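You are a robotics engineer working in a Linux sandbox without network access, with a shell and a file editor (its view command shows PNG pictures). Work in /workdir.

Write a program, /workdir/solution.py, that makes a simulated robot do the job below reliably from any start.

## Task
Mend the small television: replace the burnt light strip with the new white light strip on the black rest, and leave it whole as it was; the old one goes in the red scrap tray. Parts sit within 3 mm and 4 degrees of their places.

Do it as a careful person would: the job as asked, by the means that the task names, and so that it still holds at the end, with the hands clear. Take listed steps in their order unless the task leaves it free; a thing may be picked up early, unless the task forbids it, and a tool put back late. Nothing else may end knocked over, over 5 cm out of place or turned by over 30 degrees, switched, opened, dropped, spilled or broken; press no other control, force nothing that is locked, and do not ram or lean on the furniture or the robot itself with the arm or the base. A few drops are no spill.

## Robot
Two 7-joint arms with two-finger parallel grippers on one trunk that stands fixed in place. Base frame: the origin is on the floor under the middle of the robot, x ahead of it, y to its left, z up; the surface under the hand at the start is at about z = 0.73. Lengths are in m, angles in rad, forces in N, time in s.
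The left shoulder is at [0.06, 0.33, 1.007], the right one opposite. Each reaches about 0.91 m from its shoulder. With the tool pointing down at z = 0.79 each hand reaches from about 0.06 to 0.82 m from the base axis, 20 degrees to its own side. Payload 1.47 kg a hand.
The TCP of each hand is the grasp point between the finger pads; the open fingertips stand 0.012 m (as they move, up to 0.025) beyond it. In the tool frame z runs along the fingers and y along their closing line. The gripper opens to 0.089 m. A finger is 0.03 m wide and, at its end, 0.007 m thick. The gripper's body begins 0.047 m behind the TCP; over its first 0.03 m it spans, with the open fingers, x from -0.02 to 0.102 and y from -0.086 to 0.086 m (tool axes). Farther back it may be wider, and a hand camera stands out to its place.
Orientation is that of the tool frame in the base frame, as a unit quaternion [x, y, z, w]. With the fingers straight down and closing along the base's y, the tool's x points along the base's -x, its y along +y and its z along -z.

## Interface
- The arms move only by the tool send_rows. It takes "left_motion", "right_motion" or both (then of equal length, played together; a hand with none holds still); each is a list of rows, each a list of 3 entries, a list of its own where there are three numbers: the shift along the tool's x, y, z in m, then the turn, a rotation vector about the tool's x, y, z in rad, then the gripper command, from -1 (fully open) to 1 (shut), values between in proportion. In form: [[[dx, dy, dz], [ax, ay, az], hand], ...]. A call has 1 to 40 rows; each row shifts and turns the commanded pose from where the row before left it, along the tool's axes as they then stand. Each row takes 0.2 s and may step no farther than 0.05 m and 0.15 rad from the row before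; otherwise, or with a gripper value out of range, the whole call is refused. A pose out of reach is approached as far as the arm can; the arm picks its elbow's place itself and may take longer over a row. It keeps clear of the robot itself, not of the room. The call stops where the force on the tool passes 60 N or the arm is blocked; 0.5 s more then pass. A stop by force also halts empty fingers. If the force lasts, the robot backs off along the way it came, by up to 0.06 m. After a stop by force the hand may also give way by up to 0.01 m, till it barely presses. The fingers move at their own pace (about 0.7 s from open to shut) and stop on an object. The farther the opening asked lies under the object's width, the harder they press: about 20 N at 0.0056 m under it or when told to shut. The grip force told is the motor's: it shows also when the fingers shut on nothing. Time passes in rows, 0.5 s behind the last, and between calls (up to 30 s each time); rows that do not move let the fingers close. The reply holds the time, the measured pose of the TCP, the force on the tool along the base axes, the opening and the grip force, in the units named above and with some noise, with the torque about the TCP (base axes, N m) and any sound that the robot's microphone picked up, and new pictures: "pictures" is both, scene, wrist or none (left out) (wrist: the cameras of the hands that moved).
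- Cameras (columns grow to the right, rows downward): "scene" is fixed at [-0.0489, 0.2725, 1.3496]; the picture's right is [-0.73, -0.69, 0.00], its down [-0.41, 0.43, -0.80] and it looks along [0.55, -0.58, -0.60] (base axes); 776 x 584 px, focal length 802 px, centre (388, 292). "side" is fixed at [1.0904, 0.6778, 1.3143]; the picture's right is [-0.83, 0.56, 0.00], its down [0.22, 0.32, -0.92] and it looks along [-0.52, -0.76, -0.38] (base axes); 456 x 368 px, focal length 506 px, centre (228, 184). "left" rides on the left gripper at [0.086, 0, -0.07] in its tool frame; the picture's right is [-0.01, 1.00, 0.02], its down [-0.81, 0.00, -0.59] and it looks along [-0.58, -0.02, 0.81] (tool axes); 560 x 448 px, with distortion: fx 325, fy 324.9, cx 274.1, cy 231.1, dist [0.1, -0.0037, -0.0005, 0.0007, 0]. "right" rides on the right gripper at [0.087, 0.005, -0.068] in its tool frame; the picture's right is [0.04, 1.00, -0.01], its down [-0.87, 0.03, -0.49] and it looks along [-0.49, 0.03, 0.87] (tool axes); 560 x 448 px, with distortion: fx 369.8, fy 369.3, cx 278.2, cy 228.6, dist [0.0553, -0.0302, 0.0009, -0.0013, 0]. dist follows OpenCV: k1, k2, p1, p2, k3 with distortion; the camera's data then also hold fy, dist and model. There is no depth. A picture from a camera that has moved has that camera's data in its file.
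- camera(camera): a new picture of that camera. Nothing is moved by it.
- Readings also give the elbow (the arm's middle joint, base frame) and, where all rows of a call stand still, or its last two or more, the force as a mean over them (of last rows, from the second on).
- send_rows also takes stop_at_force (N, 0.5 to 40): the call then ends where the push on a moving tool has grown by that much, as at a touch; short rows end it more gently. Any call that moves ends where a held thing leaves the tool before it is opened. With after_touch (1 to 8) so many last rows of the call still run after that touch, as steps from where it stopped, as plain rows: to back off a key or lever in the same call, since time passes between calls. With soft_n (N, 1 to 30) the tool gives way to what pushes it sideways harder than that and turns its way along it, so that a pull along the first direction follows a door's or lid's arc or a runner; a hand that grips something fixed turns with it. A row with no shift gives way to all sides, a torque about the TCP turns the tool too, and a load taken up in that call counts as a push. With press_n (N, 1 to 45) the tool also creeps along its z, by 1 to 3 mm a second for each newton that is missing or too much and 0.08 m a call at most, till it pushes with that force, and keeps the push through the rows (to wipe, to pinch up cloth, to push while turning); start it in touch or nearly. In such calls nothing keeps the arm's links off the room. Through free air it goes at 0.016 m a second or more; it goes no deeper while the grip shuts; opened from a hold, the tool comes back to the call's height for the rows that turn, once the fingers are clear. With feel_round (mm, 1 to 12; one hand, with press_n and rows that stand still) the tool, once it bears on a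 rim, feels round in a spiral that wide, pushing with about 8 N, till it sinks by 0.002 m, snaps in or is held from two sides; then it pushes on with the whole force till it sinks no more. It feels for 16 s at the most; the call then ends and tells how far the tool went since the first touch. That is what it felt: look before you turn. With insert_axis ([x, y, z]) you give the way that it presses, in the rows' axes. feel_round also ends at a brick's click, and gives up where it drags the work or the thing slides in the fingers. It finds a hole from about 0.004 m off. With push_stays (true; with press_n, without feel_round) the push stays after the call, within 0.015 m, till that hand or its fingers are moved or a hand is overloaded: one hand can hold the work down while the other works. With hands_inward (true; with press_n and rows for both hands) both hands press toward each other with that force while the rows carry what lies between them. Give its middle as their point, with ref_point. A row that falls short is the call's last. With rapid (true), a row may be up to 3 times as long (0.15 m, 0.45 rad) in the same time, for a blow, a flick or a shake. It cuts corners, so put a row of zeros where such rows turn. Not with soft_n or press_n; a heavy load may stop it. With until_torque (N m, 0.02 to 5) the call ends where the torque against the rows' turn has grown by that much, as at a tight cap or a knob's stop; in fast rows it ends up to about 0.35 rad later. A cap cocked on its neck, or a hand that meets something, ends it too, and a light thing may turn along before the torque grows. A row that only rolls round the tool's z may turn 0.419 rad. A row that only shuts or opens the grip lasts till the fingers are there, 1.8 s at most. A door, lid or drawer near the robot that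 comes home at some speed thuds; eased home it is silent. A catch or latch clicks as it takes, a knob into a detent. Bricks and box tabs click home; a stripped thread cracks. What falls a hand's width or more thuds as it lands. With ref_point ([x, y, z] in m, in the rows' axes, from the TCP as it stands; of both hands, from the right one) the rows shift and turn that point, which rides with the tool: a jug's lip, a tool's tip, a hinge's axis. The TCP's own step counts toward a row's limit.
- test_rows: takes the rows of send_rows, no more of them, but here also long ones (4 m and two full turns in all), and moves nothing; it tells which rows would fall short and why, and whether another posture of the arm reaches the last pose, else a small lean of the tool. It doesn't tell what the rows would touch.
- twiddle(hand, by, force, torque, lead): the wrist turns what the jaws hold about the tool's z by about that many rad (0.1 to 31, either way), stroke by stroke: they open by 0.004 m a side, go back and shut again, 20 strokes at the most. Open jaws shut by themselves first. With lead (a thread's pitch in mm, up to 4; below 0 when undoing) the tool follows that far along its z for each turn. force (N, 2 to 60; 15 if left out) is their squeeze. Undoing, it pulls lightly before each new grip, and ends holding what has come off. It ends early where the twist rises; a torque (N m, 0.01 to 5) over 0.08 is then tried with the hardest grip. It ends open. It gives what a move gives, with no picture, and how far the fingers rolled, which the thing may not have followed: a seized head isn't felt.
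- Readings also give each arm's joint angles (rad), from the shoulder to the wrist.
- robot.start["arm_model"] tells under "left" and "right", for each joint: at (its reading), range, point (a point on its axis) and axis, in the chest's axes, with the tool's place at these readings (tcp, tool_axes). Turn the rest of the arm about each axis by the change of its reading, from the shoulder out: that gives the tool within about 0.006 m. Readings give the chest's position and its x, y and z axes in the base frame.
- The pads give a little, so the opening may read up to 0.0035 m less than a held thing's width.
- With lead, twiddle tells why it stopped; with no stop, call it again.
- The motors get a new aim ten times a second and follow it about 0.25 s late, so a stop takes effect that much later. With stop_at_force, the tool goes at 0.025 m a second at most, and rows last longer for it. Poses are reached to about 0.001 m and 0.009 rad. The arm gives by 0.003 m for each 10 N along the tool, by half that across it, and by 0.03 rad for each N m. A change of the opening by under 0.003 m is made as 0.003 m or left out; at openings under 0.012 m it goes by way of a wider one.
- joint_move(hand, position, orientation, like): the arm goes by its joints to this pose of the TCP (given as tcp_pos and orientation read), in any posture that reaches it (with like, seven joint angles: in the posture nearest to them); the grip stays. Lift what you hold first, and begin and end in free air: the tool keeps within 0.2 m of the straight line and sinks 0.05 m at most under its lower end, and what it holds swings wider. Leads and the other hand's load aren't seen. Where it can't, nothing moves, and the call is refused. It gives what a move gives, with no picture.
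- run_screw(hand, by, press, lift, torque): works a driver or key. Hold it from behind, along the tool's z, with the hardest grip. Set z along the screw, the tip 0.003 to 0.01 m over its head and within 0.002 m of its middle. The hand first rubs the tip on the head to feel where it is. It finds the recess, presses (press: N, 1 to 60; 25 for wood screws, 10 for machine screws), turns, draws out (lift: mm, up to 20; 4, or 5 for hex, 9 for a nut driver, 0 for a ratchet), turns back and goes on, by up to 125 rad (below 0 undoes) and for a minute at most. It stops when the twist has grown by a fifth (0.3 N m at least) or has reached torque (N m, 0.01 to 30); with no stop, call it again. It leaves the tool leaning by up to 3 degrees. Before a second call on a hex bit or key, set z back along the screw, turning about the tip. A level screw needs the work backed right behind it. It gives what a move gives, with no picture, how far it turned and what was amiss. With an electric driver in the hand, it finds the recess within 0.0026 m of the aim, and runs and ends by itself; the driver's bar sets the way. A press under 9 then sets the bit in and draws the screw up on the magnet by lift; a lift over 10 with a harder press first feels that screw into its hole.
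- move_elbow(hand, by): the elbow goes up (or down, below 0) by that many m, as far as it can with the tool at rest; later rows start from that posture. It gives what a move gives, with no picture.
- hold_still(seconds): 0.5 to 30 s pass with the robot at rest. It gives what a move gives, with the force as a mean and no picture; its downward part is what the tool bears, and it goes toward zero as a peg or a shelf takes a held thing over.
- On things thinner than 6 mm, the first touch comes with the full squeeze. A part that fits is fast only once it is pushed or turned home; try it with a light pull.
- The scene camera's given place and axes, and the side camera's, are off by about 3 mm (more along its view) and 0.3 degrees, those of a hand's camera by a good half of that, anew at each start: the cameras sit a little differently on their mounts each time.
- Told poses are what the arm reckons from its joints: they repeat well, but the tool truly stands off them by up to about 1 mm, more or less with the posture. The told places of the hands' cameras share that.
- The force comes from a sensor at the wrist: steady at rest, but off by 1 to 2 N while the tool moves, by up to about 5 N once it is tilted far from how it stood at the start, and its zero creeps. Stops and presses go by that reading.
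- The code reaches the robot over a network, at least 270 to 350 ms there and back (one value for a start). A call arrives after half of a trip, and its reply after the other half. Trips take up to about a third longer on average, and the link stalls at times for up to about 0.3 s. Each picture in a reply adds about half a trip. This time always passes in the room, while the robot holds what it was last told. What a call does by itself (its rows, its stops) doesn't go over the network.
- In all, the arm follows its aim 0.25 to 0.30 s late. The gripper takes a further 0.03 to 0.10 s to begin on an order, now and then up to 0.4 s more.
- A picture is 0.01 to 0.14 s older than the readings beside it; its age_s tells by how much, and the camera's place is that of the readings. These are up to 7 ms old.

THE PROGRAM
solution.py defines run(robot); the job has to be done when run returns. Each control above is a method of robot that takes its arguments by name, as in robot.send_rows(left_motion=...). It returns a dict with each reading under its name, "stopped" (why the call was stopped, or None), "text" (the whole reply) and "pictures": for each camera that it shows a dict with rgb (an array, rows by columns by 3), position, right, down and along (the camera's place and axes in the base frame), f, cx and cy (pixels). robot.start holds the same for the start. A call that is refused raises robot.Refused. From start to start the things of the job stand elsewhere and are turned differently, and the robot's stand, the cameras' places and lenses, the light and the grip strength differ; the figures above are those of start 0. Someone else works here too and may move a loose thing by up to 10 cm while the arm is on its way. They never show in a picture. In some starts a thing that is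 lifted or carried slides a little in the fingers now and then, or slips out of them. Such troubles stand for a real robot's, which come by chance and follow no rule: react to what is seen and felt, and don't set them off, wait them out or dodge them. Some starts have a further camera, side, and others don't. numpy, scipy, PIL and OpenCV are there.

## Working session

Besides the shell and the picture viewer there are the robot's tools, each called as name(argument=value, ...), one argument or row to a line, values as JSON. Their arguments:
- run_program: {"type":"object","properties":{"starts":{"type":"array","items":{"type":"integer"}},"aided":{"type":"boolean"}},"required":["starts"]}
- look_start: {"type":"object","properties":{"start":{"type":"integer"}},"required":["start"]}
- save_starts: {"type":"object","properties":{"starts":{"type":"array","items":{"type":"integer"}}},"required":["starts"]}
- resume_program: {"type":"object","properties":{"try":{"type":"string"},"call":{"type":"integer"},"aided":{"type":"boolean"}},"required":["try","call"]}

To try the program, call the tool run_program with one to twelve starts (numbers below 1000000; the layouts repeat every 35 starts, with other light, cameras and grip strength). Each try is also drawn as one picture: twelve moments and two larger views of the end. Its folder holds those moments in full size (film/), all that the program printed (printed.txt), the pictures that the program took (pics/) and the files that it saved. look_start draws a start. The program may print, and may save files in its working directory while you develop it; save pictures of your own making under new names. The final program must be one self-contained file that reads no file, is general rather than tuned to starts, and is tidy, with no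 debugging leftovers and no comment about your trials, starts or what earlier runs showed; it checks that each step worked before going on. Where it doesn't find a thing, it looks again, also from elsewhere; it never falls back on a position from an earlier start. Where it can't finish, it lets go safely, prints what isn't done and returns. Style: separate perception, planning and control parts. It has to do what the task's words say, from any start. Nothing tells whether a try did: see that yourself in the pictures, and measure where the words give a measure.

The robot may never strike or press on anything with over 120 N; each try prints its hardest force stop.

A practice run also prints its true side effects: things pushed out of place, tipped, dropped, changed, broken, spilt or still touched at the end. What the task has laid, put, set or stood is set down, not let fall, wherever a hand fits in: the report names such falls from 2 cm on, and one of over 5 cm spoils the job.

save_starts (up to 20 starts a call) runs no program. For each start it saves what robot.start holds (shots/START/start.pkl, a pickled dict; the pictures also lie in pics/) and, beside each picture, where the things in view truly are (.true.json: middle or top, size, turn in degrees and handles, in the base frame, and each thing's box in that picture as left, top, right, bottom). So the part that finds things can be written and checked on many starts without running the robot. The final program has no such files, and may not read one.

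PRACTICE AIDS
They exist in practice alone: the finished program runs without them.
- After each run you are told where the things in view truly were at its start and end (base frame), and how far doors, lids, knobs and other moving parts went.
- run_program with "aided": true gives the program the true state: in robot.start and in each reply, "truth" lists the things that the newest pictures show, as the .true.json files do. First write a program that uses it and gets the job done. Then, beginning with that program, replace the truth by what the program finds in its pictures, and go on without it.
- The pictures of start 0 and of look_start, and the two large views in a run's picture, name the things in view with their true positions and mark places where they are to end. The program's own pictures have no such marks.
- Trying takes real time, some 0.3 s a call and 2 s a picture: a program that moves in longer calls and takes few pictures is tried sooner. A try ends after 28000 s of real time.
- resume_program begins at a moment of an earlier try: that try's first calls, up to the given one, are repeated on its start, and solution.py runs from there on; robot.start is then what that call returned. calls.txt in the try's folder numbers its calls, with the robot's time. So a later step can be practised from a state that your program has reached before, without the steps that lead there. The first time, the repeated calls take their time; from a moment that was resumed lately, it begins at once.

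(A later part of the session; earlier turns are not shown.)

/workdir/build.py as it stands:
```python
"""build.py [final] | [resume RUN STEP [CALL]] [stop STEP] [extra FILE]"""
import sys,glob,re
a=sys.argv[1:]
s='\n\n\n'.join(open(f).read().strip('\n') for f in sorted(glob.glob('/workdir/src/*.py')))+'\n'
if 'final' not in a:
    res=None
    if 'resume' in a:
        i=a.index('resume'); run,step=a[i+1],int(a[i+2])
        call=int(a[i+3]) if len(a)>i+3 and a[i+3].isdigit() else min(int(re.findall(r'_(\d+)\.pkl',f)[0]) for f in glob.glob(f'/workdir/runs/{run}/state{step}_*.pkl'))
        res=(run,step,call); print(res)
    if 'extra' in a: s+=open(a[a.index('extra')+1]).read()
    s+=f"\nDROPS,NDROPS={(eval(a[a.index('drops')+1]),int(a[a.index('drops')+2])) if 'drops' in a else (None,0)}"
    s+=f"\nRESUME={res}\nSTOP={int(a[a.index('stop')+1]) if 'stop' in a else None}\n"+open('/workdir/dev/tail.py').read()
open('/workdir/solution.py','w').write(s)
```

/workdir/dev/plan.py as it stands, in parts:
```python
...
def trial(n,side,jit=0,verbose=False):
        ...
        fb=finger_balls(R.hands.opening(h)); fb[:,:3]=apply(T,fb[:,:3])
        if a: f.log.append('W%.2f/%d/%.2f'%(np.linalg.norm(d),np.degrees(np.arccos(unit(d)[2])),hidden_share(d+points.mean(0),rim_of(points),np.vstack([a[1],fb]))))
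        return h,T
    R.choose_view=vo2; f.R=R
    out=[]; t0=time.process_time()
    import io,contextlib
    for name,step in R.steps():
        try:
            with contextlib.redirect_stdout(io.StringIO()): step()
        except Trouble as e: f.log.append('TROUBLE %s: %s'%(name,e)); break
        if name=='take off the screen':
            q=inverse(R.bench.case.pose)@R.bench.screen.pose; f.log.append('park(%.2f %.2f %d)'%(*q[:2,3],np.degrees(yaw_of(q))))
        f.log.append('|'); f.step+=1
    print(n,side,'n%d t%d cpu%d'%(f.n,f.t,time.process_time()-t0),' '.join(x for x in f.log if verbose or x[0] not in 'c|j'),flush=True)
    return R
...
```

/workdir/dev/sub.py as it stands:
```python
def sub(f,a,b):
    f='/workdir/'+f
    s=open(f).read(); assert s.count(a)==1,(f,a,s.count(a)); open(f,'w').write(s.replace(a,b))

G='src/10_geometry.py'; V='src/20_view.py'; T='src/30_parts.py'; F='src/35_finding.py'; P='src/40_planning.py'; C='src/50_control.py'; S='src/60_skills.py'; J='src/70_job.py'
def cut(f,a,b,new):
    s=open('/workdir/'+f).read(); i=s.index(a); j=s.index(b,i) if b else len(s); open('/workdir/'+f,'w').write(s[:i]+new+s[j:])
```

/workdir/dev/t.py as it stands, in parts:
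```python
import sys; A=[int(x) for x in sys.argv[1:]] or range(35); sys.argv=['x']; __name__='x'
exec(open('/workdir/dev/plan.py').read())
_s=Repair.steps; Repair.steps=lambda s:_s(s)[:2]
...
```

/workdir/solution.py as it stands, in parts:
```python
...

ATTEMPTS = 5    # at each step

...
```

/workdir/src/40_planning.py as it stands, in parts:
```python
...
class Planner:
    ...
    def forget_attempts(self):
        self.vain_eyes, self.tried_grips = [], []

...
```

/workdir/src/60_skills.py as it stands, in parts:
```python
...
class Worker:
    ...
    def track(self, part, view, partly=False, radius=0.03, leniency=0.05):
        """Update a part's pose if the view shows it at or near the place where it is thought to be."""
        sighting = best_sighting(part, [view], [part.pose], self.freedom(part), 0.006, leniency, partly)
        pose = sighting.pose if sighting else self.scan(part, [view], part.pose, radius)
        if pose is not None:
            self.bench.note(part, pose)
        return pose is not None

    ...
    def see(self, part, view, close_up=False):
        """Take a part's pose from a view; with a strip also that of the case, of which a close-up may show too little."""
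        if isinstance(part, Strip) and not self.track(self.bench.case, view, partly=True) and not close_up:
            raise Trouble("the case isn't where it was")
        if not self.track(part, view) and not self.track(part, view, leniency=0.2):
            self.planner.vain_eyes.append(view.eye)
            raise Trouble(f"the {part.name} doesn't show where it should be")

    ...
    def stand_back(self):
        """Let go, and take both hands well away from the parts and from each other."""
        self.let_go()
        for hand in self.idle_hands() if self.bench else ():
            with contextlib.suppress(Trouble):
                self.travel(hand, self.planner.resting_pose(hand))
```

```bash
cd /workdir && cat > /tmp/e.py <<'E'
exec(open('/workdir/dev/sub.py').read())
sub(S,'''        if not self.track(part, view) and not self.track(part, view, leniency=0.2):
''','''        if not self.track(part, view) and not self.track(part, view, leniency=0.05 + 0.02 * len(self.planner.vain_eyes)):
''')
sub('dev/plan.py','''        try:
            with contextlib.redirect_stdout(io.StringIO()): step()
        except Trouble as e: f.log.append('TROUBLE %s: %s'%(name,e)); break
''','''        R.planner.forget_attempts()
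        for _ in range(5):
            try:
                with contextlib.redirect_stdout(io.StringIO()): step()
                break
            except Trouble as e: f.log.append('TROUBLE %s: %s'%(name,e)); R.stand_back()
        else: f.log.append('FAILED'); break
''')
E
python /tmp/e.py; python dev/plan.py 9 & SIDE=-1 python dev/plan.py 9; wait; sed -n 283,297p src/40_planning.py
```

```text
9 1 n209 t350 cpu23 WALL [L 180/0] [L 90/0] park(0.02 0.28 74) [L 90/0] [L -90/0] [L -67/-8] [L -90/-8] TROUBLE put the burnt strip in the scrap tray: the left hand has no free way [L -90/0] [L -90/0] [L -67/-8] W0.50/19/0.67 [L 90/0] W0.50/19/0.67 [L 90/0] [L 90/0]
9 -1 n208 t348 cpu23 WALL [L 180/0] [L 90/0] park(0.02 0.28 74) [L 90/0] [L -90/0] [L -90/-8] [L -90/-8] TROUBLE put the burnt strip in the scrap tray: the left hand has no free way [L -90/0] [L -90/0] [L -90/-8] W0.50/19/0.67 [L 90/0] W0.50/19/0.67 [L 90/0] [L 90/0]
                        or not self.has_room(arm.chain(joints)[0], opening, 0.02)):
                    return None
        return np.vstack(swept[1:])

    def route(self, hand, target, opening, obstacle=NOTHING, detours=True):
        """An empty hand's way to a pose: straight, else in one swing above the parts, else in two. None if blocked."""
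        start, opening = self.state.tool(hand), round(opening, 3)
        arrived = self.bodies_at(hand, [target], opening)
        if gap_between(arrived, obstacle) < ARM_GAP:
            return None
        if self.is_near(hand, target):
            line = steps_between(start, target, 9)
            swept = self.bodies_at(hand, line[1::2], opening)
            if (self.effort(hand, *line[1::2]) < np.inf and all(self.has_room(tool, opening, 0.005) for tool in line)
                    and gap_between(swept, obstacle) > ARM_GAP):
```

```bash
cd /workdir && python build.py final && python -c "import ast;ast.parse(open('solution.py').read())" && cp solution.py final_050.py && wc -l solution.py && grep -n -E "open\(|pickle|truth|development" solution.py; sed -n 1,40p solution.py
```

```text
2210 solution.py
"""Replace the burnt light strip of a small television that lies on its back.

The screen is pried off and laid aside with the diffuser on it. The two posts that hold the burnt strip are pulled
and stood in the case, the strip goes into the scrap tray, the new one onto the pins, and all is put back till it clicks.

The file has six parts: geometry, perception (pictures to poses), planning (grips, views and paths),
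control (the robot's calls), skills (which join those three and check the outcome), and the job's steps.
"""
import contextlib
import functools
import itertools
from dataclasses import dataclass

import cv2
import numpy as np
from scipy import fft
from scipy.spatial import ConvexHull
from scipy.spatial.distance import cdist
from scipy.spatial.transform import Rotation

# =============================================================================
# Geometry: poses are 4 x 4 matrices, lengths are in m
# =============================================================================

X, Y, Z = np.eye(3)
HANDS = ("left", "right")
SIDE = {"left": 1.0, "right": -1.0}
OTHER = {"left": "right", "right": "left"}
FULL_OPENING = 0.0889
FINGER_HALF_WIDTH = 0.015


def pose_of(rotation, position):
    pose = np.eye(4)
    pose[:3, :3], pose[:3, 3] = rotation, position
    return pose


def shift(x=0.0, y=0.0, z=0.0):
    return pose_of(np.eye(3), (x, y, z))
```

run_program(
  starts=[700,701,702,703,704,705,706,707,708,709,710,711],
)

```text
start 700: the program ran to its end; ended at 498 s after 249 calls; force stops 0; side effects: none; picture: runs/050_start700/film.png
truly, at the start (base frame, m): small television case middle [0.565, -0.144, 0.748], turned -106.0 degrees; white light strip middle [0.427, -0.045, 0.747], turned -119.0 degrees; silver-framed screen middle [0.565, -0.144, 0.776], turned -106.0 degrees; scrap top [0.356, -0.425, 0.733], turned -92.0 degrees; red scrap tray middle [0.356, -0.425, 0.74], turned -92.0 degrees; black rest middle [0.427, -0.045, 0.736], turned -119.0 degrees
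truly, at the end (base frame, m): small television case middle [0.564, -0.143, 0.748], turned -106.0 degrees; white light strip middle [0.529, -0.132, 0.746], turned -106.0 degrees; silver-framed screen middle [0.564, -0.143, 0.776], turned -106.0 degrees; burnt light strip middle [0.356, -0.424, 0.738], turned -92.0 degrees; scrap top [0.356, -0.425, 0.733], turned -92.0 degrees; red scrap tray middle [0.356, -0.425, 0.74], turned -92.0 degrees; black rest middle [0.427, -0.045, 0.736], turned -119.0 degrees

start 701: the program ran to its end; ended at 435 s after 225 calls; force stops 0; side effects: none; picture: runs/050_start701/film.png
truly, at the start (base frame, m): small television case middle [0.639, -0.284, 0.755], turned -98.0 degrees; white light strip middle [0.512, -0.067, 0.752], turned 91.0 degrees; silver-framed screen middle [0.639, -0.284, 0.784], turned -98.0 degrees; scrap top [0.452, -0.355, 0.739], turned -97.0 degrees; black rest middle [0.507, -0.081, 0.741], turned -95.0 degrees; red scrap tray middle [0.452, -0.355, 0.747], turned -97.0 degrees
truly, at the end (base frame, m): small television case middle [0.639, -0.284, 0.755], turned -98.0 degrees; white light strip middle [0.678, -0.289, 0.753], turned 82.0 degrees; silver-framed screen middle [0.639, -0.284, 0.784], turned -98.0 degrees; burnt light strip middle [0.452, -0.355, 0.744], turned -97.0 degrees; scrap top [0.452, -0.355, 0.739], turned -97.0 degrees; red scrap tray middle [0.452, -0.355, 0.747], turned -97.0 degrees; black rest middle [0.507, -0.081, 0.741], turned -95.0 degrees

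start 702: the program ran to its end; ended at 532 s after 263 calls; force stops 0; side effects: none; picture: runs/050_start702/film.png
truly, at the start (base frame, m): small television case middle [0.643, 0.061, 0.75], turned -99.0 degrees; white light strip middle [0.497, 0.156, 0.748], turned -93.0 degrees; silver-framed screen middle [0.643, 0.061, 0.779], turned -99.0 degrees; scrap top [0.5, -0.241, 0.734], turned -111.0 degrees; black rest middle [0.497, 0.156, 0.737], turned -93.0 degrees; red scrap tray middle [0.5, -0.241, 0.742], turned -111.0 degrees
truly, at the end (base frame, m): small television case middle [0.647, 0.056, 0.75], turned -99.0 degrees; white light strip middle [0.608, 0.062, 0.748], turned -99.0 degrees; silver-framed screen middle [0.647, 0.056, 0.778], turned -99.0 degrees; burnt light strip middle [0.501, -0.24, 0.739], turned -111.0 degrees; scrap top [0.5, -0.241, 0.734], turned -111.0 degrees; red scrap tray middle [0.5, -0.241, 0.742], turned -111.0 degrees
Couldn't put back the screen: the screen doesn't show where it should be.

start 703: the program ran to its end; ended at 466 s after 231 calls; force stops 0; side effects: none; picture: runs/050_start703/film.png
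truly, at the start (base frame, m): small television case middle [0.585, 0.028, 0.748], turned -82.0 degrees; white light strip middle [0.355, 0.228, 0.744], turned 90.0 degrees; silver-framed screen middle [0.585, 0.028, 0.778], turned -82.0 degrees; scrap top [0.416, -0.174, 0.732], turned -77.0 degrees; red scrap tray middle [0.416, -0.174, 0.739], turned -77.0 degrees; black rest middle [0.361, 0.239, 0.733], turned -79.0 degrees
truly, at the end (base frame, m): small television case middle [0.588, 0.023, 0.748], turned -82.0 degrees; white light strip middle [0.548, 0.017, 0.746], turned 98.0 degrees; silver-framed screen middle [0.588, 0.023, 0.778], turned -82.0 degrees; burnt light strip middle [0.417, -0.174, 0.737], turned -77.0 degrees; scrap top [0.416, -0.174, 0.732], turned -77.0 degrees; red scrap tray middle [0.416, -0.174, 0.739], turned -77.0 degrees; black rest middle [0.361, 0.239, 0.733], turned -79.0 degrees

start 704: the program ran to its end; ended at 447 s after 237 calls; force stops 0; side effects: none; picture: runs/050_start704/film.png
truly, at the start (base frame, m): small television case middle [0.553, 0.081, 0.741], turned -79.0 degrees; white light strip middle [0.392, 0.128, 0.739], turned -89.0 degrees; silver-framed screen middle [0.553, 0.081, 0.767], turned -79.0 degrees; scrap top [0.41, -0.175, 0.727], turned -79.0 degrees; red scrap tray middle [0.41, -0.175, 0.733], turned -79.0 degrees; black rest middle [0.392, 0.128, 0.729], turned -89.0 degrees; backlight leaflet middle [0.764, 0.15, 0.846], turned -86.0 degrees; red valve middle [0.58, 0.591, 0.763], turned -99.0 degrees; tall glass valve middle [0.638, 0.602, 0.779], turned -109.0 degrees
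truly, at the end (base frame, m): small television case middle [0.555, 0.078, 0.741], turned -79.0 degrees; white light strip middle [0.59, 0.084, 0.739], turned -79.0 degrees; silver-framed screen middle [0.555, 0.078, 0.767], turned -79.0 degrees; burnt light strip middle [0.41, -0.175, 0.731], turned -79.0 degrees; scrap top [0.41, -0.175, 0.727], turned -79.0 degrees; red scrap tray middle [0.41, -0.175, 0.733], turned -79.0 degrees; red valve middle [0.58, 0.591, 0.763], turned -99.0 degrees; black rest middle [0.392, 0.128, 0.729], turned -89.0 degrees; black metal valve middle [0.568, 0.647, 0.761], turned -39.0 degrees

start 705: the program ran to its end; ended at 483 s after 240 calls; force stops 0; side effects: none; picture: runs/050_start705/film.png
truly, at the start (base frame, m): small television case middle [0.576, -0.046, 0.745], turned -103.0 degrees; white light strip middle [0.402, 0.085, 0.742], turned -121.0 degrees; silver-framed screen middle [0.576, -0.046, 0.774], turned -103.0 degrees; scrap top [0.338, -0.249, 0.73], turned -102.0 degrees; red scrap tray middle [0.338, -0.249, 0.737], turned -102.0 degrees; black rest middle [0.399, 0.061, 0.732], turned -106.0 degrees; backlight leaflet middle [0.822, -0.012, 0.85], turned -99.0 degrees
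truly, at the end (base frame, m): small television case middle [0.576, -0.043, 0.745], turned -103.0 degrees; white light strip middle [0.615, -0.052, 0.743], turned -103.0 degrees; silver-framed screen middle [0.576, -0.043, 0.774], turned -103.0 degrees; burnt light strip middle [0.338, -0.248, 0.735], turned -102.0 degrees; scrap top [0.338, -0.249, 0.73], turned -102.0 degrees; red scrap tray middle [0.338, -0.249, 0.737], turned -102.0 degrees
Couldn't find the television: it can't be measured from here.

start 706: the program ran to its end; ended at 477 s after 232 calls; force stops 0; side effects: none; picture: runs/050_start706/film.png
truly, at the start (base frame, m): small television case middle [0.487, 0.049, 0.742], turned -89.0 degrees; white light strip middle [0.334, 0.058, 0.738], turned -94.0 degrees; silver-framed screen middle [0.487, 0.049, 0.77], turned -89.0 degrees; scrap top [0.323, -0.28, 0.726], turned -101.0 degrees; black rest middle [0.334, 0.058, 0.728], turned -94.0 degrees; red scrap tray middle [0.323, -0.28, 0.733], turned -101.0 degrees; backlight leaflet middle [0.707, -0.035, 0.849], turned -86.0 degrees
truly, at the end (base frame, m): small television case middle [0.488, 0.049, 0.742], turned -88.0 degrees; white light strip middle [0.448, 0.047, 0.739], turned -88.0 degrees; silver-framed screen middle [0.488, 0.049, 0.77], turned -88.0 degrees; burnt light strip middle [0.324, -0.279, 0.731], turned -101.0 degrees; scrap top [0.323, -0.28, 0.726], turned -101.0 degrees; red scrap tray middle [0.323, -0.28, 0.733], turned -101.0 degrees

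start 707: the program ran to its end; ended at 465 s after 223 calls; force stops 0; side effects: none; picture: runs/050_start707/film.png
truly, at the start (base frame, m): small television case middle [0.563, -0.136, 0.755], turned -101.0 degrees; white light strip middle [0.402, -0.053, 0.753], turned -86.0 degrees; silver-framed screen middle [0.563, -0.136, 0.782], turned -101.0 degrees; scrap top [0.362, -0.305, 0.741], turned -99.0 degrees; black rest middle [0.402, -0.053, 0.742], turned -86.0 degrees; backlight leaflet middle [0.799, -0.122, 0.867], turned -98.0 degrees; red scrap tray middle [0.362, -0.305, 0.748], turned -99.0 degrees; tall glass valve middle [0.785, 0.274, 0.79], turned -140.0 degrees
truly, at the end (base frame, m): small television case middle [0.564, -0.138, 0.755], turned -101.0 degrees; white light strip middle [0.601, -0.146, 0.753], turned -101.0 degrees; silver-framed screen middle [0.564, -0.138, 0.782], turned -101.0 degrees; burnt light strip middle [0.362, -0.304, 0.745], turned -98.0 degrees; scrap top [0.363, -0.305, 0.741], turned -99.0 degrees; red scrap tray middle [0.363, -0.305, 0.748], turned -99.0 degrees; black rest middle [0.402, -0.053, 0.742], turned -86.0 degrees

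start 708: the program ran to its end; ended at 576 s after 275 calls; force stops 0; side effects: none; picture: runs/050_start708/film.png
truly, at the start (base frame, m): small television case middle [0.584, 0.114, 0.752], turned -73.0 degrees; white light strip middle [0.383, 0.106, 0.75], turned 95.0 degrees; silver-framed screen middle [0.584, 0.114, 0.778], turned -73.0 degrees; scrap top [0.455, -0.116, 0.738], turned -73.0 degrees; red scrap tray middle [0.455, -0.116, 0.745], turned -73.0 degrees; black rest middle [0.384, 0.116, 0.74], turned -87.0 degrees
truly, at the end (base frame, m): small television case middle [0.587, 0.106, 0.752], turned -72.0 degrees; white light strip middle [0.553, 0.095, 0.75], turned 108.0 degrees; silver-framed screen middle [0.587, 0.106, 0.778], turned -72.0 degrees; burnt light strip middle [0.455, -0.118, 0.743], turned -72.0 degrees; scrap top [0.455, -0.116, 0.738], turned -73.0 degrees; red scrap tray middle [0.455, -0.116, 0.745], turned -73.0 degrees; black rest middle [0.384, 0.116, 0.74], turned -87.0 degrees

start 709: the program ran to its end; ended at 511 s after 242 calls; force stops 0; side effects: none; picture: runs/050_start709/film.png
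truly, at the start (base frame, m): small television case middle [0.713, 0.171, 0.756], turned -72.0 degrees; white light strip middle [0.523, 0.205, 0.753], turned 99.0 degrees; silver-framed screen middle [0.713, 0.171, 0.785], turned -72.0 degrees; scrap top [0.577, -0.16, 0.74], turned -76.0 degrees; red scrap tray middle [0.577, -0.16, 0.748], turned -76.0 degrees; black rest middle [0.525, 0.188, 0.742], turned -84.0 degrees
truly, at the end (base frame, m): small television case middle [0.711, 0.178, 0.756], turned -73.0 degrees; white light strip middle [0.749, 0.189, 0.754], turned 106.0 degrees; silver-framed screen middle [0.711, 0.178, 0.785], turned -73.0 degrees; burnt light strip middle [0.577, -0.16, 0.745], turned -76.0 degrees; scrap top [0.577, -0.16, 0.74], turned -76.0 degrees; black rest middle [0.525, 0.188, 0.742], turned -84.0 degrees; red scrap tray middle [0.577, -0.16, 0.748], turned -76.0 degrees

start 710: the program ran to its end; ended at 603 s after 323 calls; force stops 0; side effects: none; picture: runs/050_start710/film.png
truly, at the start (base frame, m): small television case middle [0.658, -0.046, 0.742], turned -93.0 degrees; white light strip middle [0.463, 0.118, 0.739], turned 95.0 degrees; silver-framed screen middle [0.658, -0.046, 0.77], turned -93.0 degrees; scrap top [0.478, -0.214, 0.726], turned -85.0 degrees; red scrap tray middle [0.478, -0.214, 0.733], turned -85.0 degrees; black rest middle [0.466, 0.134, 0.728], turned -93.0 degrees
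truly, at the end (base frame, m): small television case middle [0.661, -0.049, 0.742], turned -93.0 degrees; white light strip middle [0.701, -0.052, 0.739], turned 87.0 degrees; silver-framed screen middle [0.661, -0.049, 0.77], turned -93.0 degrees; burnt light strip middle [0.478, -0.216, 0.731], turned -84.0 degrees; scrap top [0.478, -0.214, 0.726], turned -85.0 degrees; red scrap tray middle [0.478, -0.214, 0.733], turned -85.0 degrees; black rest middle [0.466, 0.134, 0.728], turned -93.0 degrees
Couldn't put back the screen: the screen doesn't go into its seat.

start 711: the program ran to its end; ended at 528 s after 252 calls; force stops 0; side effects: none; picture: runs/050_start711/film.png
truly, at the start (base frame, m): small television case middle [0.625, 0.103, 0.755], turned -93.0 degrees; white light strip middle [0.443, 0.159, 0.754], turned -73.0 degrees; silver-framed screen middle [0.625, 0.103, 0.782], turned -93.0 degrees; scrap top [0.46, -0.185, 0.74], turned -87.0 degrees; red scrap tray middle [0.46, -0.185, 0.747], turned -87.0 degrees; black rest middle [0.443, 0.159, 0.743], turned -73.0 degrees
truly, at the end (base frame, m): small television case middle [0.627, 0.102, 0.755], turned -93.0 degrees; white light strip middle [0.589, 0.104, 0.753], turned -93.0 degrees; silver-framed screen middle [0.627, 0.102, 0.782], turned -93.0 degrees; burnt light strip middle [0.461, -0.184, 0.745], turned -87.0 degrees; scrap top [0.46, -0.185, 0.74], turned -87.0 degrees; red scrap tray middle [0.46, -0.185, 0.747], turned -87.0 degrees; black rest middle [0.443, 0.159, 0.743], turned -73.0 degrees
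```

View /workdir/runs/050_start710/film.png

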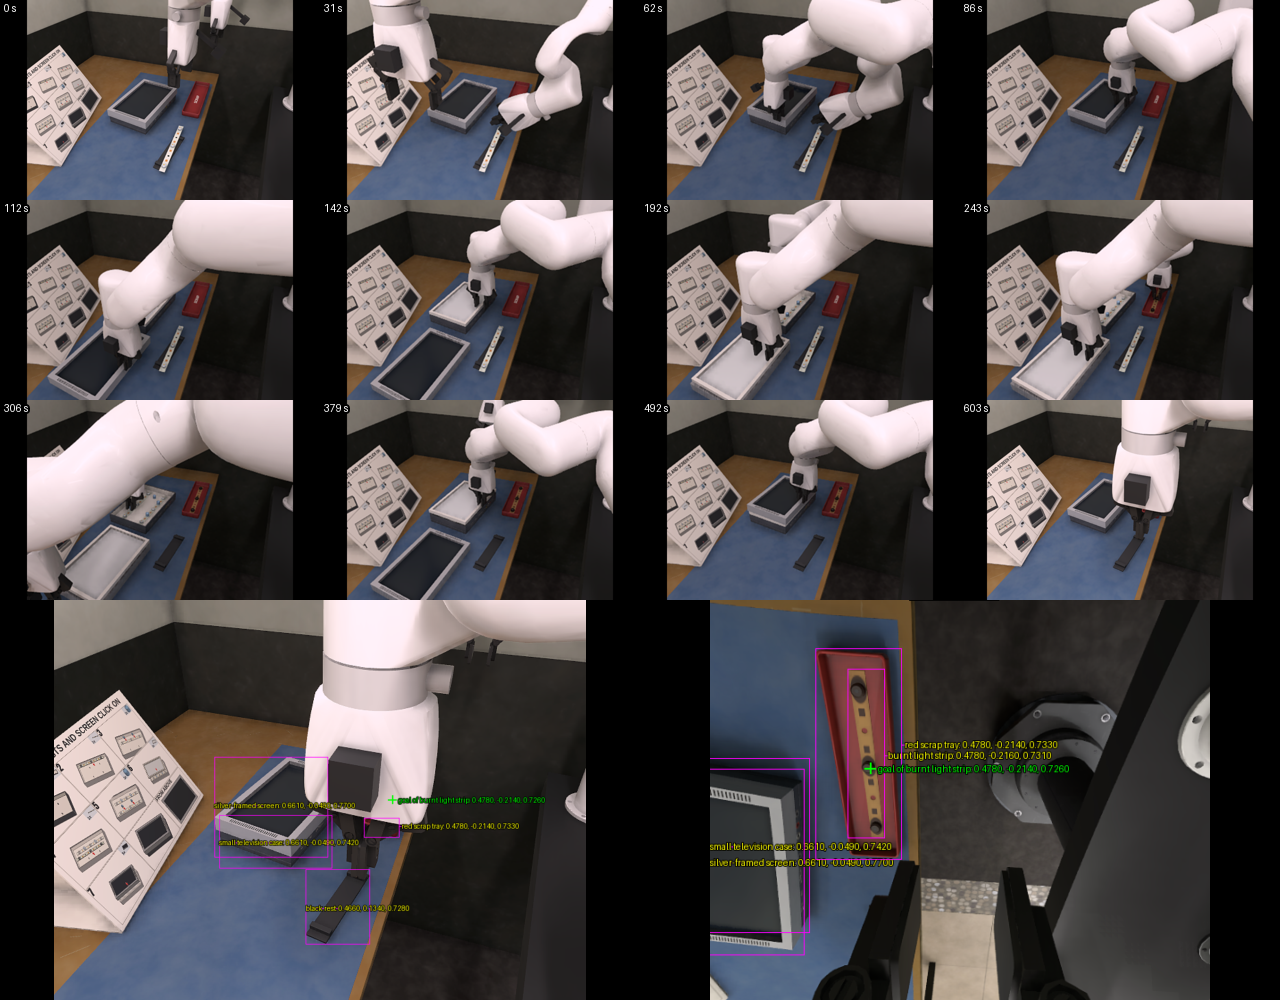

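run_program(
  starts=[712,713,714,715,716,717,718,719,720,721,722,723],
)

```text
start 712: the program ran to its end; ended at 508 s after 238 calls; force stops 0; side effects: none; picture: runs/051_start712/film.png
truly, at the start (base frame, m): small television case middle [0.722, 0.12, 0.741], turned -85.0 degrees; white light strip middle [0.545, 0.137, 0.736], turned -90.0 degrees; silver-framed screen middle [0.722, 0.12, 0.771], turned -85.0 degrees; scrap top [0.581, -0.178, 0.725], turned -77.0 degrees; red scrap tray middle [0.581, -0.178, 0.733], turned -77.0 degrees; black rest middle [0.562, 0.118, 0.728], turned -81.0 degrees
truly, at the end (base frame, m): small television case middle [0.728, 0.121, 0.741], turned -85.0 degrees; white light strip middle [0.688, 0.116, 0.739], turned -84.0 degrees; silver-framed screen middle [0.728, 0.121, 0.771], turned -84.0 degrees; burnt light strip middle [0.583, -0.178, 0.73], turned -82.0 degrees; scrap top [0.581, -0.178, 0.725], turned -77.0 degrees; red scrap tray middle [0.581, -0.178, 0.733], turned -77.0 degrees

start 713: the program ran to its end; ended at 596 s after 281 calls; force stops 0; side effects: none; picture: runs/051_start713/film.png
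truly, at the start (base frame, m): small television case middle [0.523, 0.18, 0.754], turned -80.0 degrees; white light strip middle [0.353, 0.158, 0.747], turned -83.0 degrees; silver-framed screen middle [0.523, 0.18, 0.782], turned -80.0 degrees; scrap top [0.463, -0.139, 0.739], turned -90.0 degrees; black rest middle [0.371, 0.158, 0.74], turned -91.0 degrees; red scrap tray middle [0.463, -0.139, 0.746], turned -90.0 degrees; backlight leaflet middle [0.824, 0.21, 0.863], turned -57.0 degrees
truly, at the end (base frame, m): small television case middle [0.528, 0.171, 0.754], turned -79.0 degrees; white light strip middle [0.567, 0.178, 0.752], turned -79.0 degrees; silver-framed screen middle [0.528, 0.171, 0.782], turned -79.0 degrees; burnt light strip middle [0.463, -0.137, 0.743], turned -90.0 degrees; scrap top [0.463, -0.139, 0.739], turned -90.0 degrees; red scrap tray middle [0.463, -0.139, 0.746], turned -90.0 degrees; black rest middle [0.371, 0.158, 0.74], turned -91.0 degrees

start 714: the program ran to its end; ended at 547 s after 267 calls; force stops 0; side effects: none; picture: runs/051_start714/film.png
truly, at the start (base frame, m): small television case middle [0.739, -0.148, 0.749], turned -98.0 degrees; white light strip middle [0.55, -0.094, 0.747], turned -111.0 degrees; silver-framed screen middle [0.739, -0.148, 0.776], turned -98.0 degrees; scrap top [0.501, -0.401, 0.734], turned -96.0 degrees; red scrap tray middle [0.501, -0.401, 0.741], turned -96.0 degrees; black rest middle [0.559, -0.086, 0.736], turned -95.0 degrees
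truly, at the end (base frame, m): small television case middle [0.746, -0.146, 0.749], turned -99.0 degrees; white light strip middle [0.709, -0.14, 0.747], turned -99.0 degrees; silver-framed screen middle [0.746, -0.146, 0.776], turned -99.0 degrees; burnt light strip middle [0.501, -0.401, 0.739], turned -95.0 degrees; scrap top [0.502, -0.402, 0.734], turned -96.0 degrees; red scrap tray middle [0.502, -0.402, 0.741], turned -96.0 degrees; black rest middle [0.559, -0.086, 0.736], turned -95.0 degrees

start 715: the program ran to its end; ended at 543 s after 273 calls; force stops 0; side effects: none; picture: runs/051_start715/film.png
truly, at the start (base frame, m): small television case middle [0.706, 0.135, 0.749], turned -58.0 degrees; white light strip middle [0.528, 0.066, 0.747], turned 128.0 degrees; silver-framed screen middle [0.706, 0.135, 0.775], turned -58.0 degrees; scrap top [0.677, -0.186, 0.734], turned -54.0 degrees; black rest middle [0.522, 0.088, 0.737], turned -55.0 degrees; red scrap tray middle [0.677, -0.186, 0.741], turned -54.0 degrees; red valve middle [0.545, 0.617, 0.772], turned -79.0 degrees; tall glass valve middle [0.598, 0.649, 0.789], turned -89.0 degrees; black metal valve middle [0.514, 0.668, 0.77], turned -19.0 degrees
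truly, at the end (base frame, m): small television case middle [0.709, 0.135, 0.749], turned -58.0 degrees; white light strip middle [0.677, 0.115, 0.747], turned 122.0 degrees; silver-framed screen middle [0.709, 0.135, 0.775], turned -58.0 degrees; burnt light strip middle [0.677, -0.187, 0.739], turned -53.0 degrees; scrap top [0.677, -0.186, 0.734], turned -54.0 degrees; red valve middle [0.545, 0.617, 0.772], turned -79.0 degrees; black metal valve middle [0.514, 0.668, 0.77], turned -19.0 degrees; tall glass valve middle [0.598, 0.649, 0.789], turned -89.0 degrees; gold valve middle [0.483, 0.72, 0.772], turned -49.0 degrees
Couldn't put back the screen: the screen isn't between the fingers.

start 716: the program ran to its end; ended at 458 s after 224 calls; force stops 0; side effects: none; picture: runs/051_start716/film.png
truly, at the start (base frame, m): small television case middle [0.628, -0.162, 0.743], turned -108.0 degrees; white light strip middle [0.423, -0.071, 0.737], turned 82.0 degrees; silver-framed screen middle [0.628, -0.162, 0.771], turned -108.0 degrees; scrap top [0.372, -0.337, 0.728], turned -102.0 degrees; black rest middle [0.441, -0.075, 0.73], turned -87.0 degrees; red scrap tray middle [0.372, -0.337, 0.735], turned -102.0 degrees; backlight leaflet middle [0.907, -0.176, 0.85], turned -103.0 degrees
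truly, at the end (base frame, m): small television case middle [0.633, -0.165, 0.743], turned -108.0 degrees; white light strip middle [0.67, -0.177, 0.741], turned 73.0 degrees; silver-framed screen middle [0.633, -0.165, 0.771], turned -108.0 degrees; burnt light strip middle [0.374, -0.337, 0.733], turned -102.0 degrees; scrap top [0.372, -0.337, 0.728], turned -102.0 degrees; red scrap tray middle [0.372, -0.337, 0.735], turned -102.0 degrees; black rest middle [0.441, -0.075, 0.73], turned -87.0 degrees

start 717: the program ran to its end; ended at 725 s after 357 calls; force stops 0; side effects: none; picture: runs/051_start717/film.png
truly, at the start (base frame, m): small television case middle [0.692, -0.104, 0.758], turned -98.0 degrees; white light strip middle [0.522, 0.042, 0.753], turned 71.0 degrees; silver-framed screen middle [0.692, -0.104, 0.785], turned -98.0 degrees; scrap top [0.477, -0.319, 0.743], turned -98.0 degrees; black rest middle [0.533, 0.019, 0.745], turned -98.0 degrees; red scrap tray middle [0.477, -0.319, 0.75], turned -98.0 degrees
truly, at the end (base frame, m): small television case middle [0.699, -0.117, 0.758], turned -98.0 degrees; white light strip middle [0.737, -0.122, 0.755], turned 82.0 degrees; white diffuser panel middle [0.699, -0.117, 0.78], turned -98.0 degrees; silver-framed screen middle [0.699, -0.117, 0.785], turned -98.0 degrees; burnt light strip middle [0.477, -0.317, 0.747], turned -98.0 degrees; scrap top [0.477, -0.319, 0.743], turned -98.0 degrees; red scrap tray middle [0.477, -0.319, 0.75], turned -98.0 degrees
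Couldn't put back the screen: the screen isn't between the fingers.
Couldn't put back the screen: the diffuser has been moved.
Couldn't put back the screen: the screen was stopped on its way.
Couldn't put back the screen: the screen isn't between the fingers.

start 718: the program ran to its end; ended at 443 s after 230 calls; force stops 0; side effects: none; picture: runs/051_start718/film.png
truly, at the start (base frame, m): small television case middle [0.591, 0.029, 0.748], turned -94.0 degrees; white light strip middle [0.461, 0.09, 0.746], turned -101.0 degrees; silver-framed screen middle [0.591, 0.029, 0.776], turned -94.0 degrees; scrap top [0.433, -0.202, 0.733], turned -88.0 degrees; red scrap tray middle [0.433, -0.202, 0.74], turned -88.0 degrees; black rest middle [0.461, 0.09, 0.735], turned -101.0 degrees; backlight leaflet middle [0.809, -0.066, 0.854], turned -95.0 degrees
truly, at the end (base frame, m): small television case middle [0.59, 0.029, 0.748], turned -94.0 degrees; white light strip middle [0.629, 0.027, 0.746], turned -94.0 degrees; silver-framed screen middle [0.59, 0.029, 0.776], turned -94.0 degrees; burnt light strip middle [0.434, -0.202, 0.738], turned -88.0 degrees; scrap top [0.434, -0.201, 0.733], turned -88.0 degrees; red scrap tray middle [0.434, -0.201, 0.74], turned -88.0 degrees

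start 719: the program ran to its end; ended at 632 s after 307 calls; force stops 0; side effects: none; picture: runs/051_start719/film.png
truly, at the start (base frame, m): small television case middle [0.678, 0.132, 0.759], turned -72.0 degrees; white light strip middle [0.464, 0.151, 0.756], turned 112.0 degrees; silver-framed screen middle [0.678, 0.132, 0.787], turned -72.0 degrees; scrap top [0.566, -0.189, 0.743], turned -83.0 degrees; red scrap tray middle [0.566, -0.189, 0.751], turned -83.0 degrees; black rest middle [0.48, 0.151, 0.745], turned -64.0 degrees
truly, at the end (base frame, m): small television case middle [0.683, 0.136, 0.759], turned -71.0 degrees; white light strip middle [0.647, 0.124, 0.756], turned 109.0 degrees; silver-framed screen middle [0.683, 0.136, 0.787], turned -71.0 degrees; burnt light strip middle [0.567, -0.189, 0.748], turned -82.0 degrees; scrap top [0.567, -0.189, 0.743], turned -83.0 degrees; red scrap tray middle [0.567, -0.189, 0.751], turned -83.0 degrees; black rest middle [0.48, 0.151, 0.745], turned -64.0 degrees
Couldn't put the burnt strip in the scrap tray: the burnt strip isn't between the fingers.
Couldn't put back the diffuser: the diffuser isn't between the fingers.
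Couldn't put back the screen: the screen isn't between the fingers.

start 720: the program ran to its end; ended at 468 s after 231 calls; force stops 0; side effects: none; picture: runs/051_start720/film.png
truly, at the start (base frame, m): small television case middle [0.572, -0.089, 0.757], turned -85.0 degrees; white light strip middle [0.41, 0.044, 0.755], turned 90.0 degrees; silver-framed screen middle [0.572, -0.089, 0.784], turned -85.0 degrees; scrap top [0.388, -0.213, 0.743], turned -87.0 degrees; black rest middle [0.407, 0.057, 0.744], turned -91.0 degrees; red scrap tray middle [0.388, -0.213, 0.749], turned -87.0 degrees; backlight leaflet middle [0.794, -0.007, 0.862], turned -84.0 degrees
truly, at the end (base frame, m): small television case middle [0.575, -0.086, 0.757], turned -84.0 degrees; white light strip middle [0.612, -0.082, 0.755], turned 97.0 degrees; silver-framed screen middle [0.575, -0.086, 0.784], turned -84.0 degrees; burnt light strip middle [0.389, -0.213, 0.747], turned -87.0 degrees; scrap top [0.389, -0.213, 0.743], turned -87.0 degrees; red scrap tray middle [0.389, -0.213, 0.749], turned -87.0 degrees

start 721: the program ran to its end; ended at 531 s after 266 calls; force stops 0; side effects: none; picture: runs/051_start721/film.png
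truly, at the start (base frame, m): small television case middle [0.653, -0.002, 0.756], turned -96.0 degrees; white light strip middle [0.469, 0.059, 0.754], turned 107.0 degrees; silver-framed screen middle [0.653, -0.002, 0.782], turned -96.0 degrees; scrap top [0.477, -0.29, 0.741], turned -103.0 degrees; red scrap tray middle [0.477, -0.29, 0.748], turned -103.0 degrees; black rest middle [0.48, 0.057, 0.744], turned -75.0 degrees
truly, at the end (base frame, m): small television case middle [0.652, -0.01, 0.756], turned -96.0 degrees; white light strip middle [0.689, -0.014, 0.753], turned 85.0 degrees; silver-framed screen middle [0.652, -0.01, 0.782], turned -96.0 degrees; burnt light strip middle [0.478, -0.29, 0.746], turned -103.0 degrees; scrap top [0.477, -0.29, 0.741], turned -103.0 degrees; red scrap tray middle [0.477, -0.29, 0.748], turned -103.0 degrees
Couldn't find the television: it can't be measured from here.

start 722: the program ran to its end; ended at 585 s after 294 calls; force stops 0; side effects: none; picture: runs/051_start722/film.png
truly, at the start (base frame, m): small television case middle [0.569, 0.031, 0.755], turned -92.0 degrees; white light strip middle [0.384, 0.144, 0.753], turned -96.0 degrees; silver-framed screen middle [0.569, 0.031, 0.781], turned -92.0 degrees; scrap top [0.384, -0.23, 0.741], turned -75.0 degrees; red scrap tray middle [0.384, -0.23, 0.748], turned -75.0 degrees; black rest middle [0.396, 0.146, 0.743], turned -94.0 degrees; backlight leaflet middle [0.81, -0.023, 0.86], turned -108.0 degrees
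truly, at the end (base frame, m): small television case middle [0.57, 0.029, 0.755], turned -92.0 degrees; white light strip middle [0.534, 0.031, 0.753], turned -92.0 degrees; silver-framed screen middle [0.57, 0.029, 0.781], turned -92.0 degrees; burnt light strip middle [0.384, -0.232, 0.746], turned -75.0 degrees; scrap top [0.384, -0.231, 0.741], turned -75.0 degrees; red scrap tray middle [0.384, -0.231, 0.748], turned -75.0 degrees; black rest middle [0.396, 0.146, 0.743], turned -94.0 degrees

start 723: the program ran to its end; ended at 438 s after 223 calls; force stops 0; side effects: none; picture: runs/051_start723/film.png
truly, at the start (base frame, m): small television case middle [0.693, -0.198, 0.752], turned -109.0 degrees; white light strip middle [0.531, -0.13, 0.748], turned -85.0 degrees; silver-framed screen middle [0.693, -0.198, 0.782], turned -109.0 degrees; scrap top [0.45, -0.408, 0.736], turned -111.0 degrees; black rest middle [0.531, -0.13, 0.737], turned -85.0 degrees; red scrap tray middle [0.45, -0.408, 0.743], turned -111.0 degrees
truly, at the end (base frame, m): small television case middle [0.694, -0.198, 0.752], turned -109.0 degrees; white light strip middle [0.655, -0.184, 0.75], turned -110.0 degrees; silver-framed screen middle [0.694, -0.198, 0.782], turned -109.0 degrees; burnt light strip middle [0.451, -0.406, 0.741], turned -111.0 degrees; scrap top [0.45, -0.408, 0.736], turned -111.0 degrees; red scrap tray middle [0.45, -0.408, 0.743], turned -111.0 degrees; black rest middle [0.531, -0.13, 0.737], turned -85.0 degrees
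```

View /workdir/runs/051_start717/film.png

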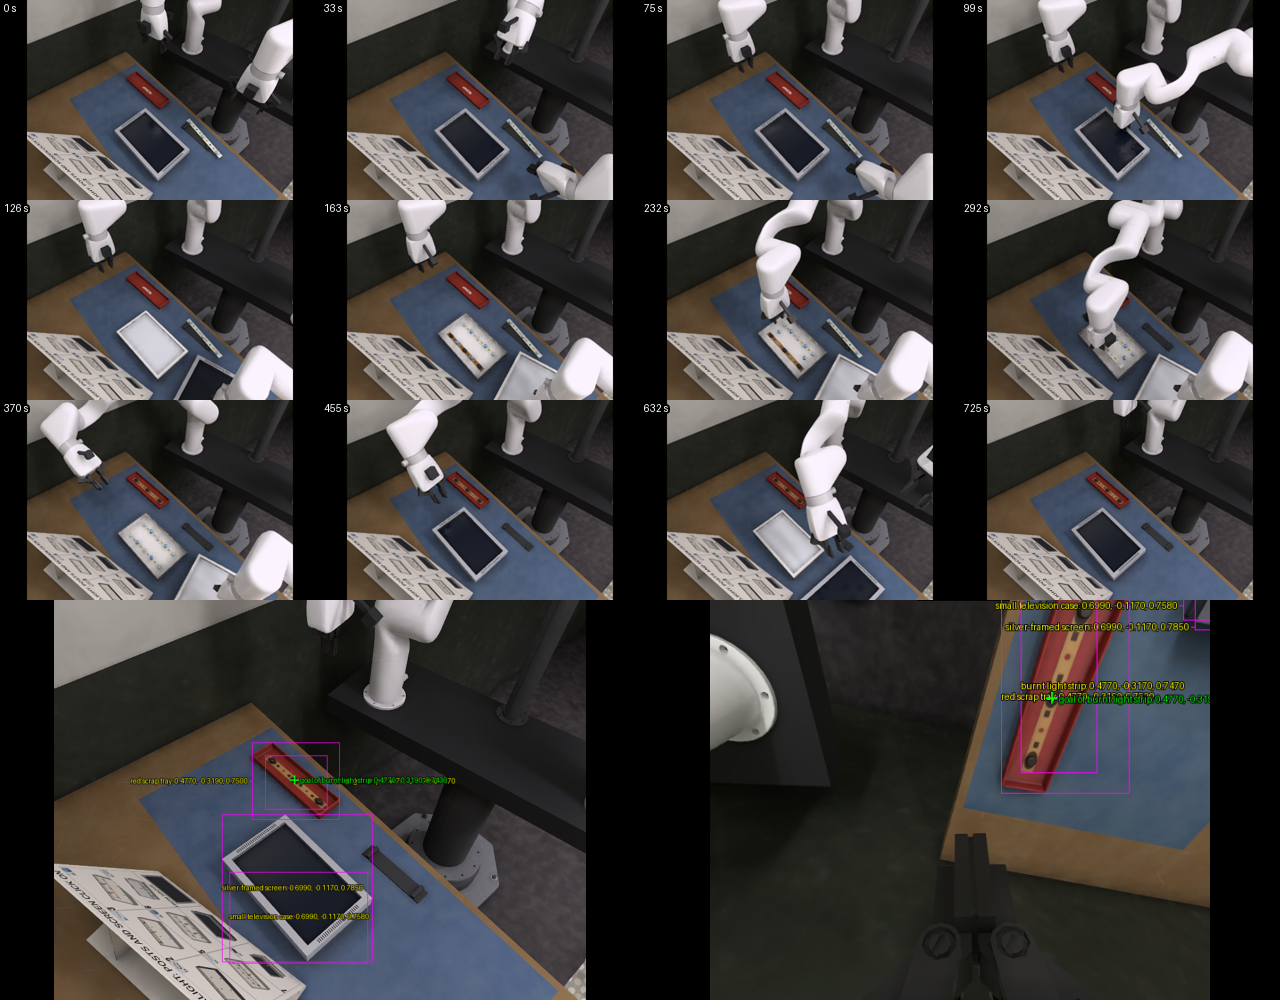

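```bash
cd /workdir && ls runs/051_start717 runs/051_start717/pics | grep -v json | tr '\n' ' '; tail -150 runs/051_start717/calls.txt | cut -c1-170
```

```text
runs/051_start717: calls.txt film film.png pics printed.txt solution.py  runs/051_start717/pics: 000_left.png 000_right.png 000_scene.png 000_side.png 003_right.png 005_right.png 006_scene.png 015_right.png 043_left.png 071_left.png 074_right.png 081_left.png 094_left.png 096_right.png 101_right.png 112_right.png 114_right.png 116_right.png 127_right.png 128_right.png 132_right.png 135_right.png 141_right.png 147_right.png 149_right.png 152_right.png 156_right.png 159_right.png 165_right.png 167_right.png 169_right.png 174_right.png 176_right.png 193_right.png 209_right.png 210_left.png 216_right.png 218_right.png 221_right.png 226_right.png 232_right.png 234_left.png 240_right.png 242_right.png 244_right.png 250_right.png 255_left.png 257_left.png 262_right.png 264_right.png 267_left.png 290_left.png 293_right.png 301_right.png 302_left.png 308_right.png 310_right.png 312_right.png 318_right.png 320_right.png 325_right.png 338_right.png 339_left.png 341_left.png 350_left.png 353_right.png 359_right.png 360_left.png 366_right.png 368_right.png 370_right.png 376_right.png 381_right.png 208 431.9 s send_rows
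209 434.1 s send_rows
210 435.4 s send_rows
211 436.6 s send_rows
212 437.0 s camera
213 438.5 s send_rows
214 440.1 s send_rows
215 441.6 s send_rows
216 444.2 s joint_move
217 444.6 s camera
218 449.7 s send_rows
219 450.0 s camera
220 455.2 s joint_move
221 457.6 s joint_move
222 460.5 s joint_move
223 460.9 s camera
224 462.9 s send_rows
225 463.2 s camera
226 471.8 s joint_move
227 474.8 s joint_move
228 475.1 s camera
229 476.6 s send_rows
230 481.0 s send_rows
231 482.1 s send_rows
232 483.8 s send_rows
233 485.6 s send_rows
234 487.5 s send_rows
235 489.4 s send_rows
236 491.3 s send_rows
237 493.1 s send_rows
238 495.0 s send_rows
239 496.9 s send_rows
240 498.8 s send_rows
241 500.6 s send_rows
242 502.5 s send_rows
243 504.4 s send_rows
244 509.3 s send_rows
245 510.6 s send_rows
246 517.0 s send_rows
247 518.9 s send_rows
248 520.5 s send_rows
249 520.9 s camera
250 522.4 s send_rows
251 528.1 s joint_move
252 528.5 s camera
253 530.5 s send_rows
254 533.4 s joint_move
255 535.3 s joint_move
256 538.0 s joint_move
257 539.3 s send_rows
258 544.8 s joint_move
259 545.2 s camera
260 545.8 s camera
261 547.4 s send_rows
262 551.9 s send_rows
263 552.9 s send_rows
264 554.4 s send_rows
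265 559.5 s send_rows
266 559.9 s camera
267 561.8 s send_rows
268 562.1 s camera
269 563.5 s send_rows
270 563.8 s camera
271 565.2 s send_rows
272 566.8 s send_rows
273 568.0 s send_rows
274 569.1 s send_rows
275 569.5 s camera
276 570.8 s send_rows
277 571.2 s camera
278 572.5 s send_rows
279 574.0 s send_rows
280 575.3 s send_rows
281 576.5 s send_rows
282 576.9 s camera
283 578.2 s send_rows
284 583.1 s send_rows
285 587.2 s send_rows
286 588.7 s send_rows
287 590.1 s send_rows
288 591.6 s send_rows
289 594.4 s joint_move
290 597.1 s send_rows
291 599.9 s joint_move
292 601.3 s send_rows
293 604.2 s joint_move
294 604.6 s camera
295 605.2 s camera
296 607.1 s send_rows
297 607.4 s camera
298 609.1 s send_rows
299 613.2 s send_rows
300 614.3 s send_rows
301 616.0 s send_rows
302 618.0 s send_rows
303 619.7 s send_rows
304 621.2 s send_rows
305 624.0 s joint_move
306 624.4 s camera
307 631.7 s joint_move
308 632.0 s camera
309 636.1 s joint_move
310 638.6 s joint_move
311 641.2 s joint_move
312 642.5 s send_rows
313 645.0 s joint_move
314 645.4 s camera
315 646.0 s camera
316 647.5 s send_rows
317 651.7 s send_rows
318 652.8 s send_rows
319 654.5 s send_rows
320 659.6 s send_rows
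321 660.0 s camera
322 661.7 s send_rows
323 662.0 s camera
324 663.5 s send_rows
325 663.9 s camera
326 665.1 s send_rows
327 669.6 s send_rows
328 671.1 s send_rows
329 672.8 s send_rows
330 673.1 s camera
331 676.3 s joint_move
332 677.8 s send_rows
333 680.5 s joint_move
334 681.6 s send_rows
335 682.0 s camera
336 683.5 s send_rows
337 686.5 s send_rows
338 688.4 s send_rows
339 690.3 s send_rows
340 692.1 s send_rows
341 694.0 s send_rows
342 695.9 s send_rows
343 697.8 s send_rows
344 699.6 s send_rows
345 701.5 s send_rows
346 703.4 s send_rows
347 705.3 s send_rows
348 707.2 s send_rows
349 709.0 s send_rows
350 710.9 s send_rows
351 712.8 s send_rows
352 714.7 s send_rows
353 716.7 s send_rows
354 718.0 s send_rows
355 720.8 s send_rows
356 721.9 s send_rows
357 724.7 s joint_move
```

```bash
cd /workdir && python - <<'E'
exec(open('/workdir/dev/sub.py').read())
sub(J,"ATTEMPTS = 5 ","ATTEMPTS = 8 ")
E
python build.py final && cp solution.py final_052.py && diff final_050.py solution.py; python -m pyflakes solution.py 2>&1 | head; grep -n -i -E "#.*(trial|earlier|start [0-9]|debug|todo)" solution.py; grep -n "print(" solution.py; awk 'length>135' solution.py | wc -l
```

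```text
1957c1957
< ATTEMPTS = 5    # at each step
---
> ATTEMPTS = 8    # at each step
python3.13: No module named pyflakes
1500:            print("An arm leant on something.")
2205:                print(f"Couldn't {name}: {trouble}.")
2208:            print("Not done:", "; ".join(name for name, _ in steps[index:]))
1
```

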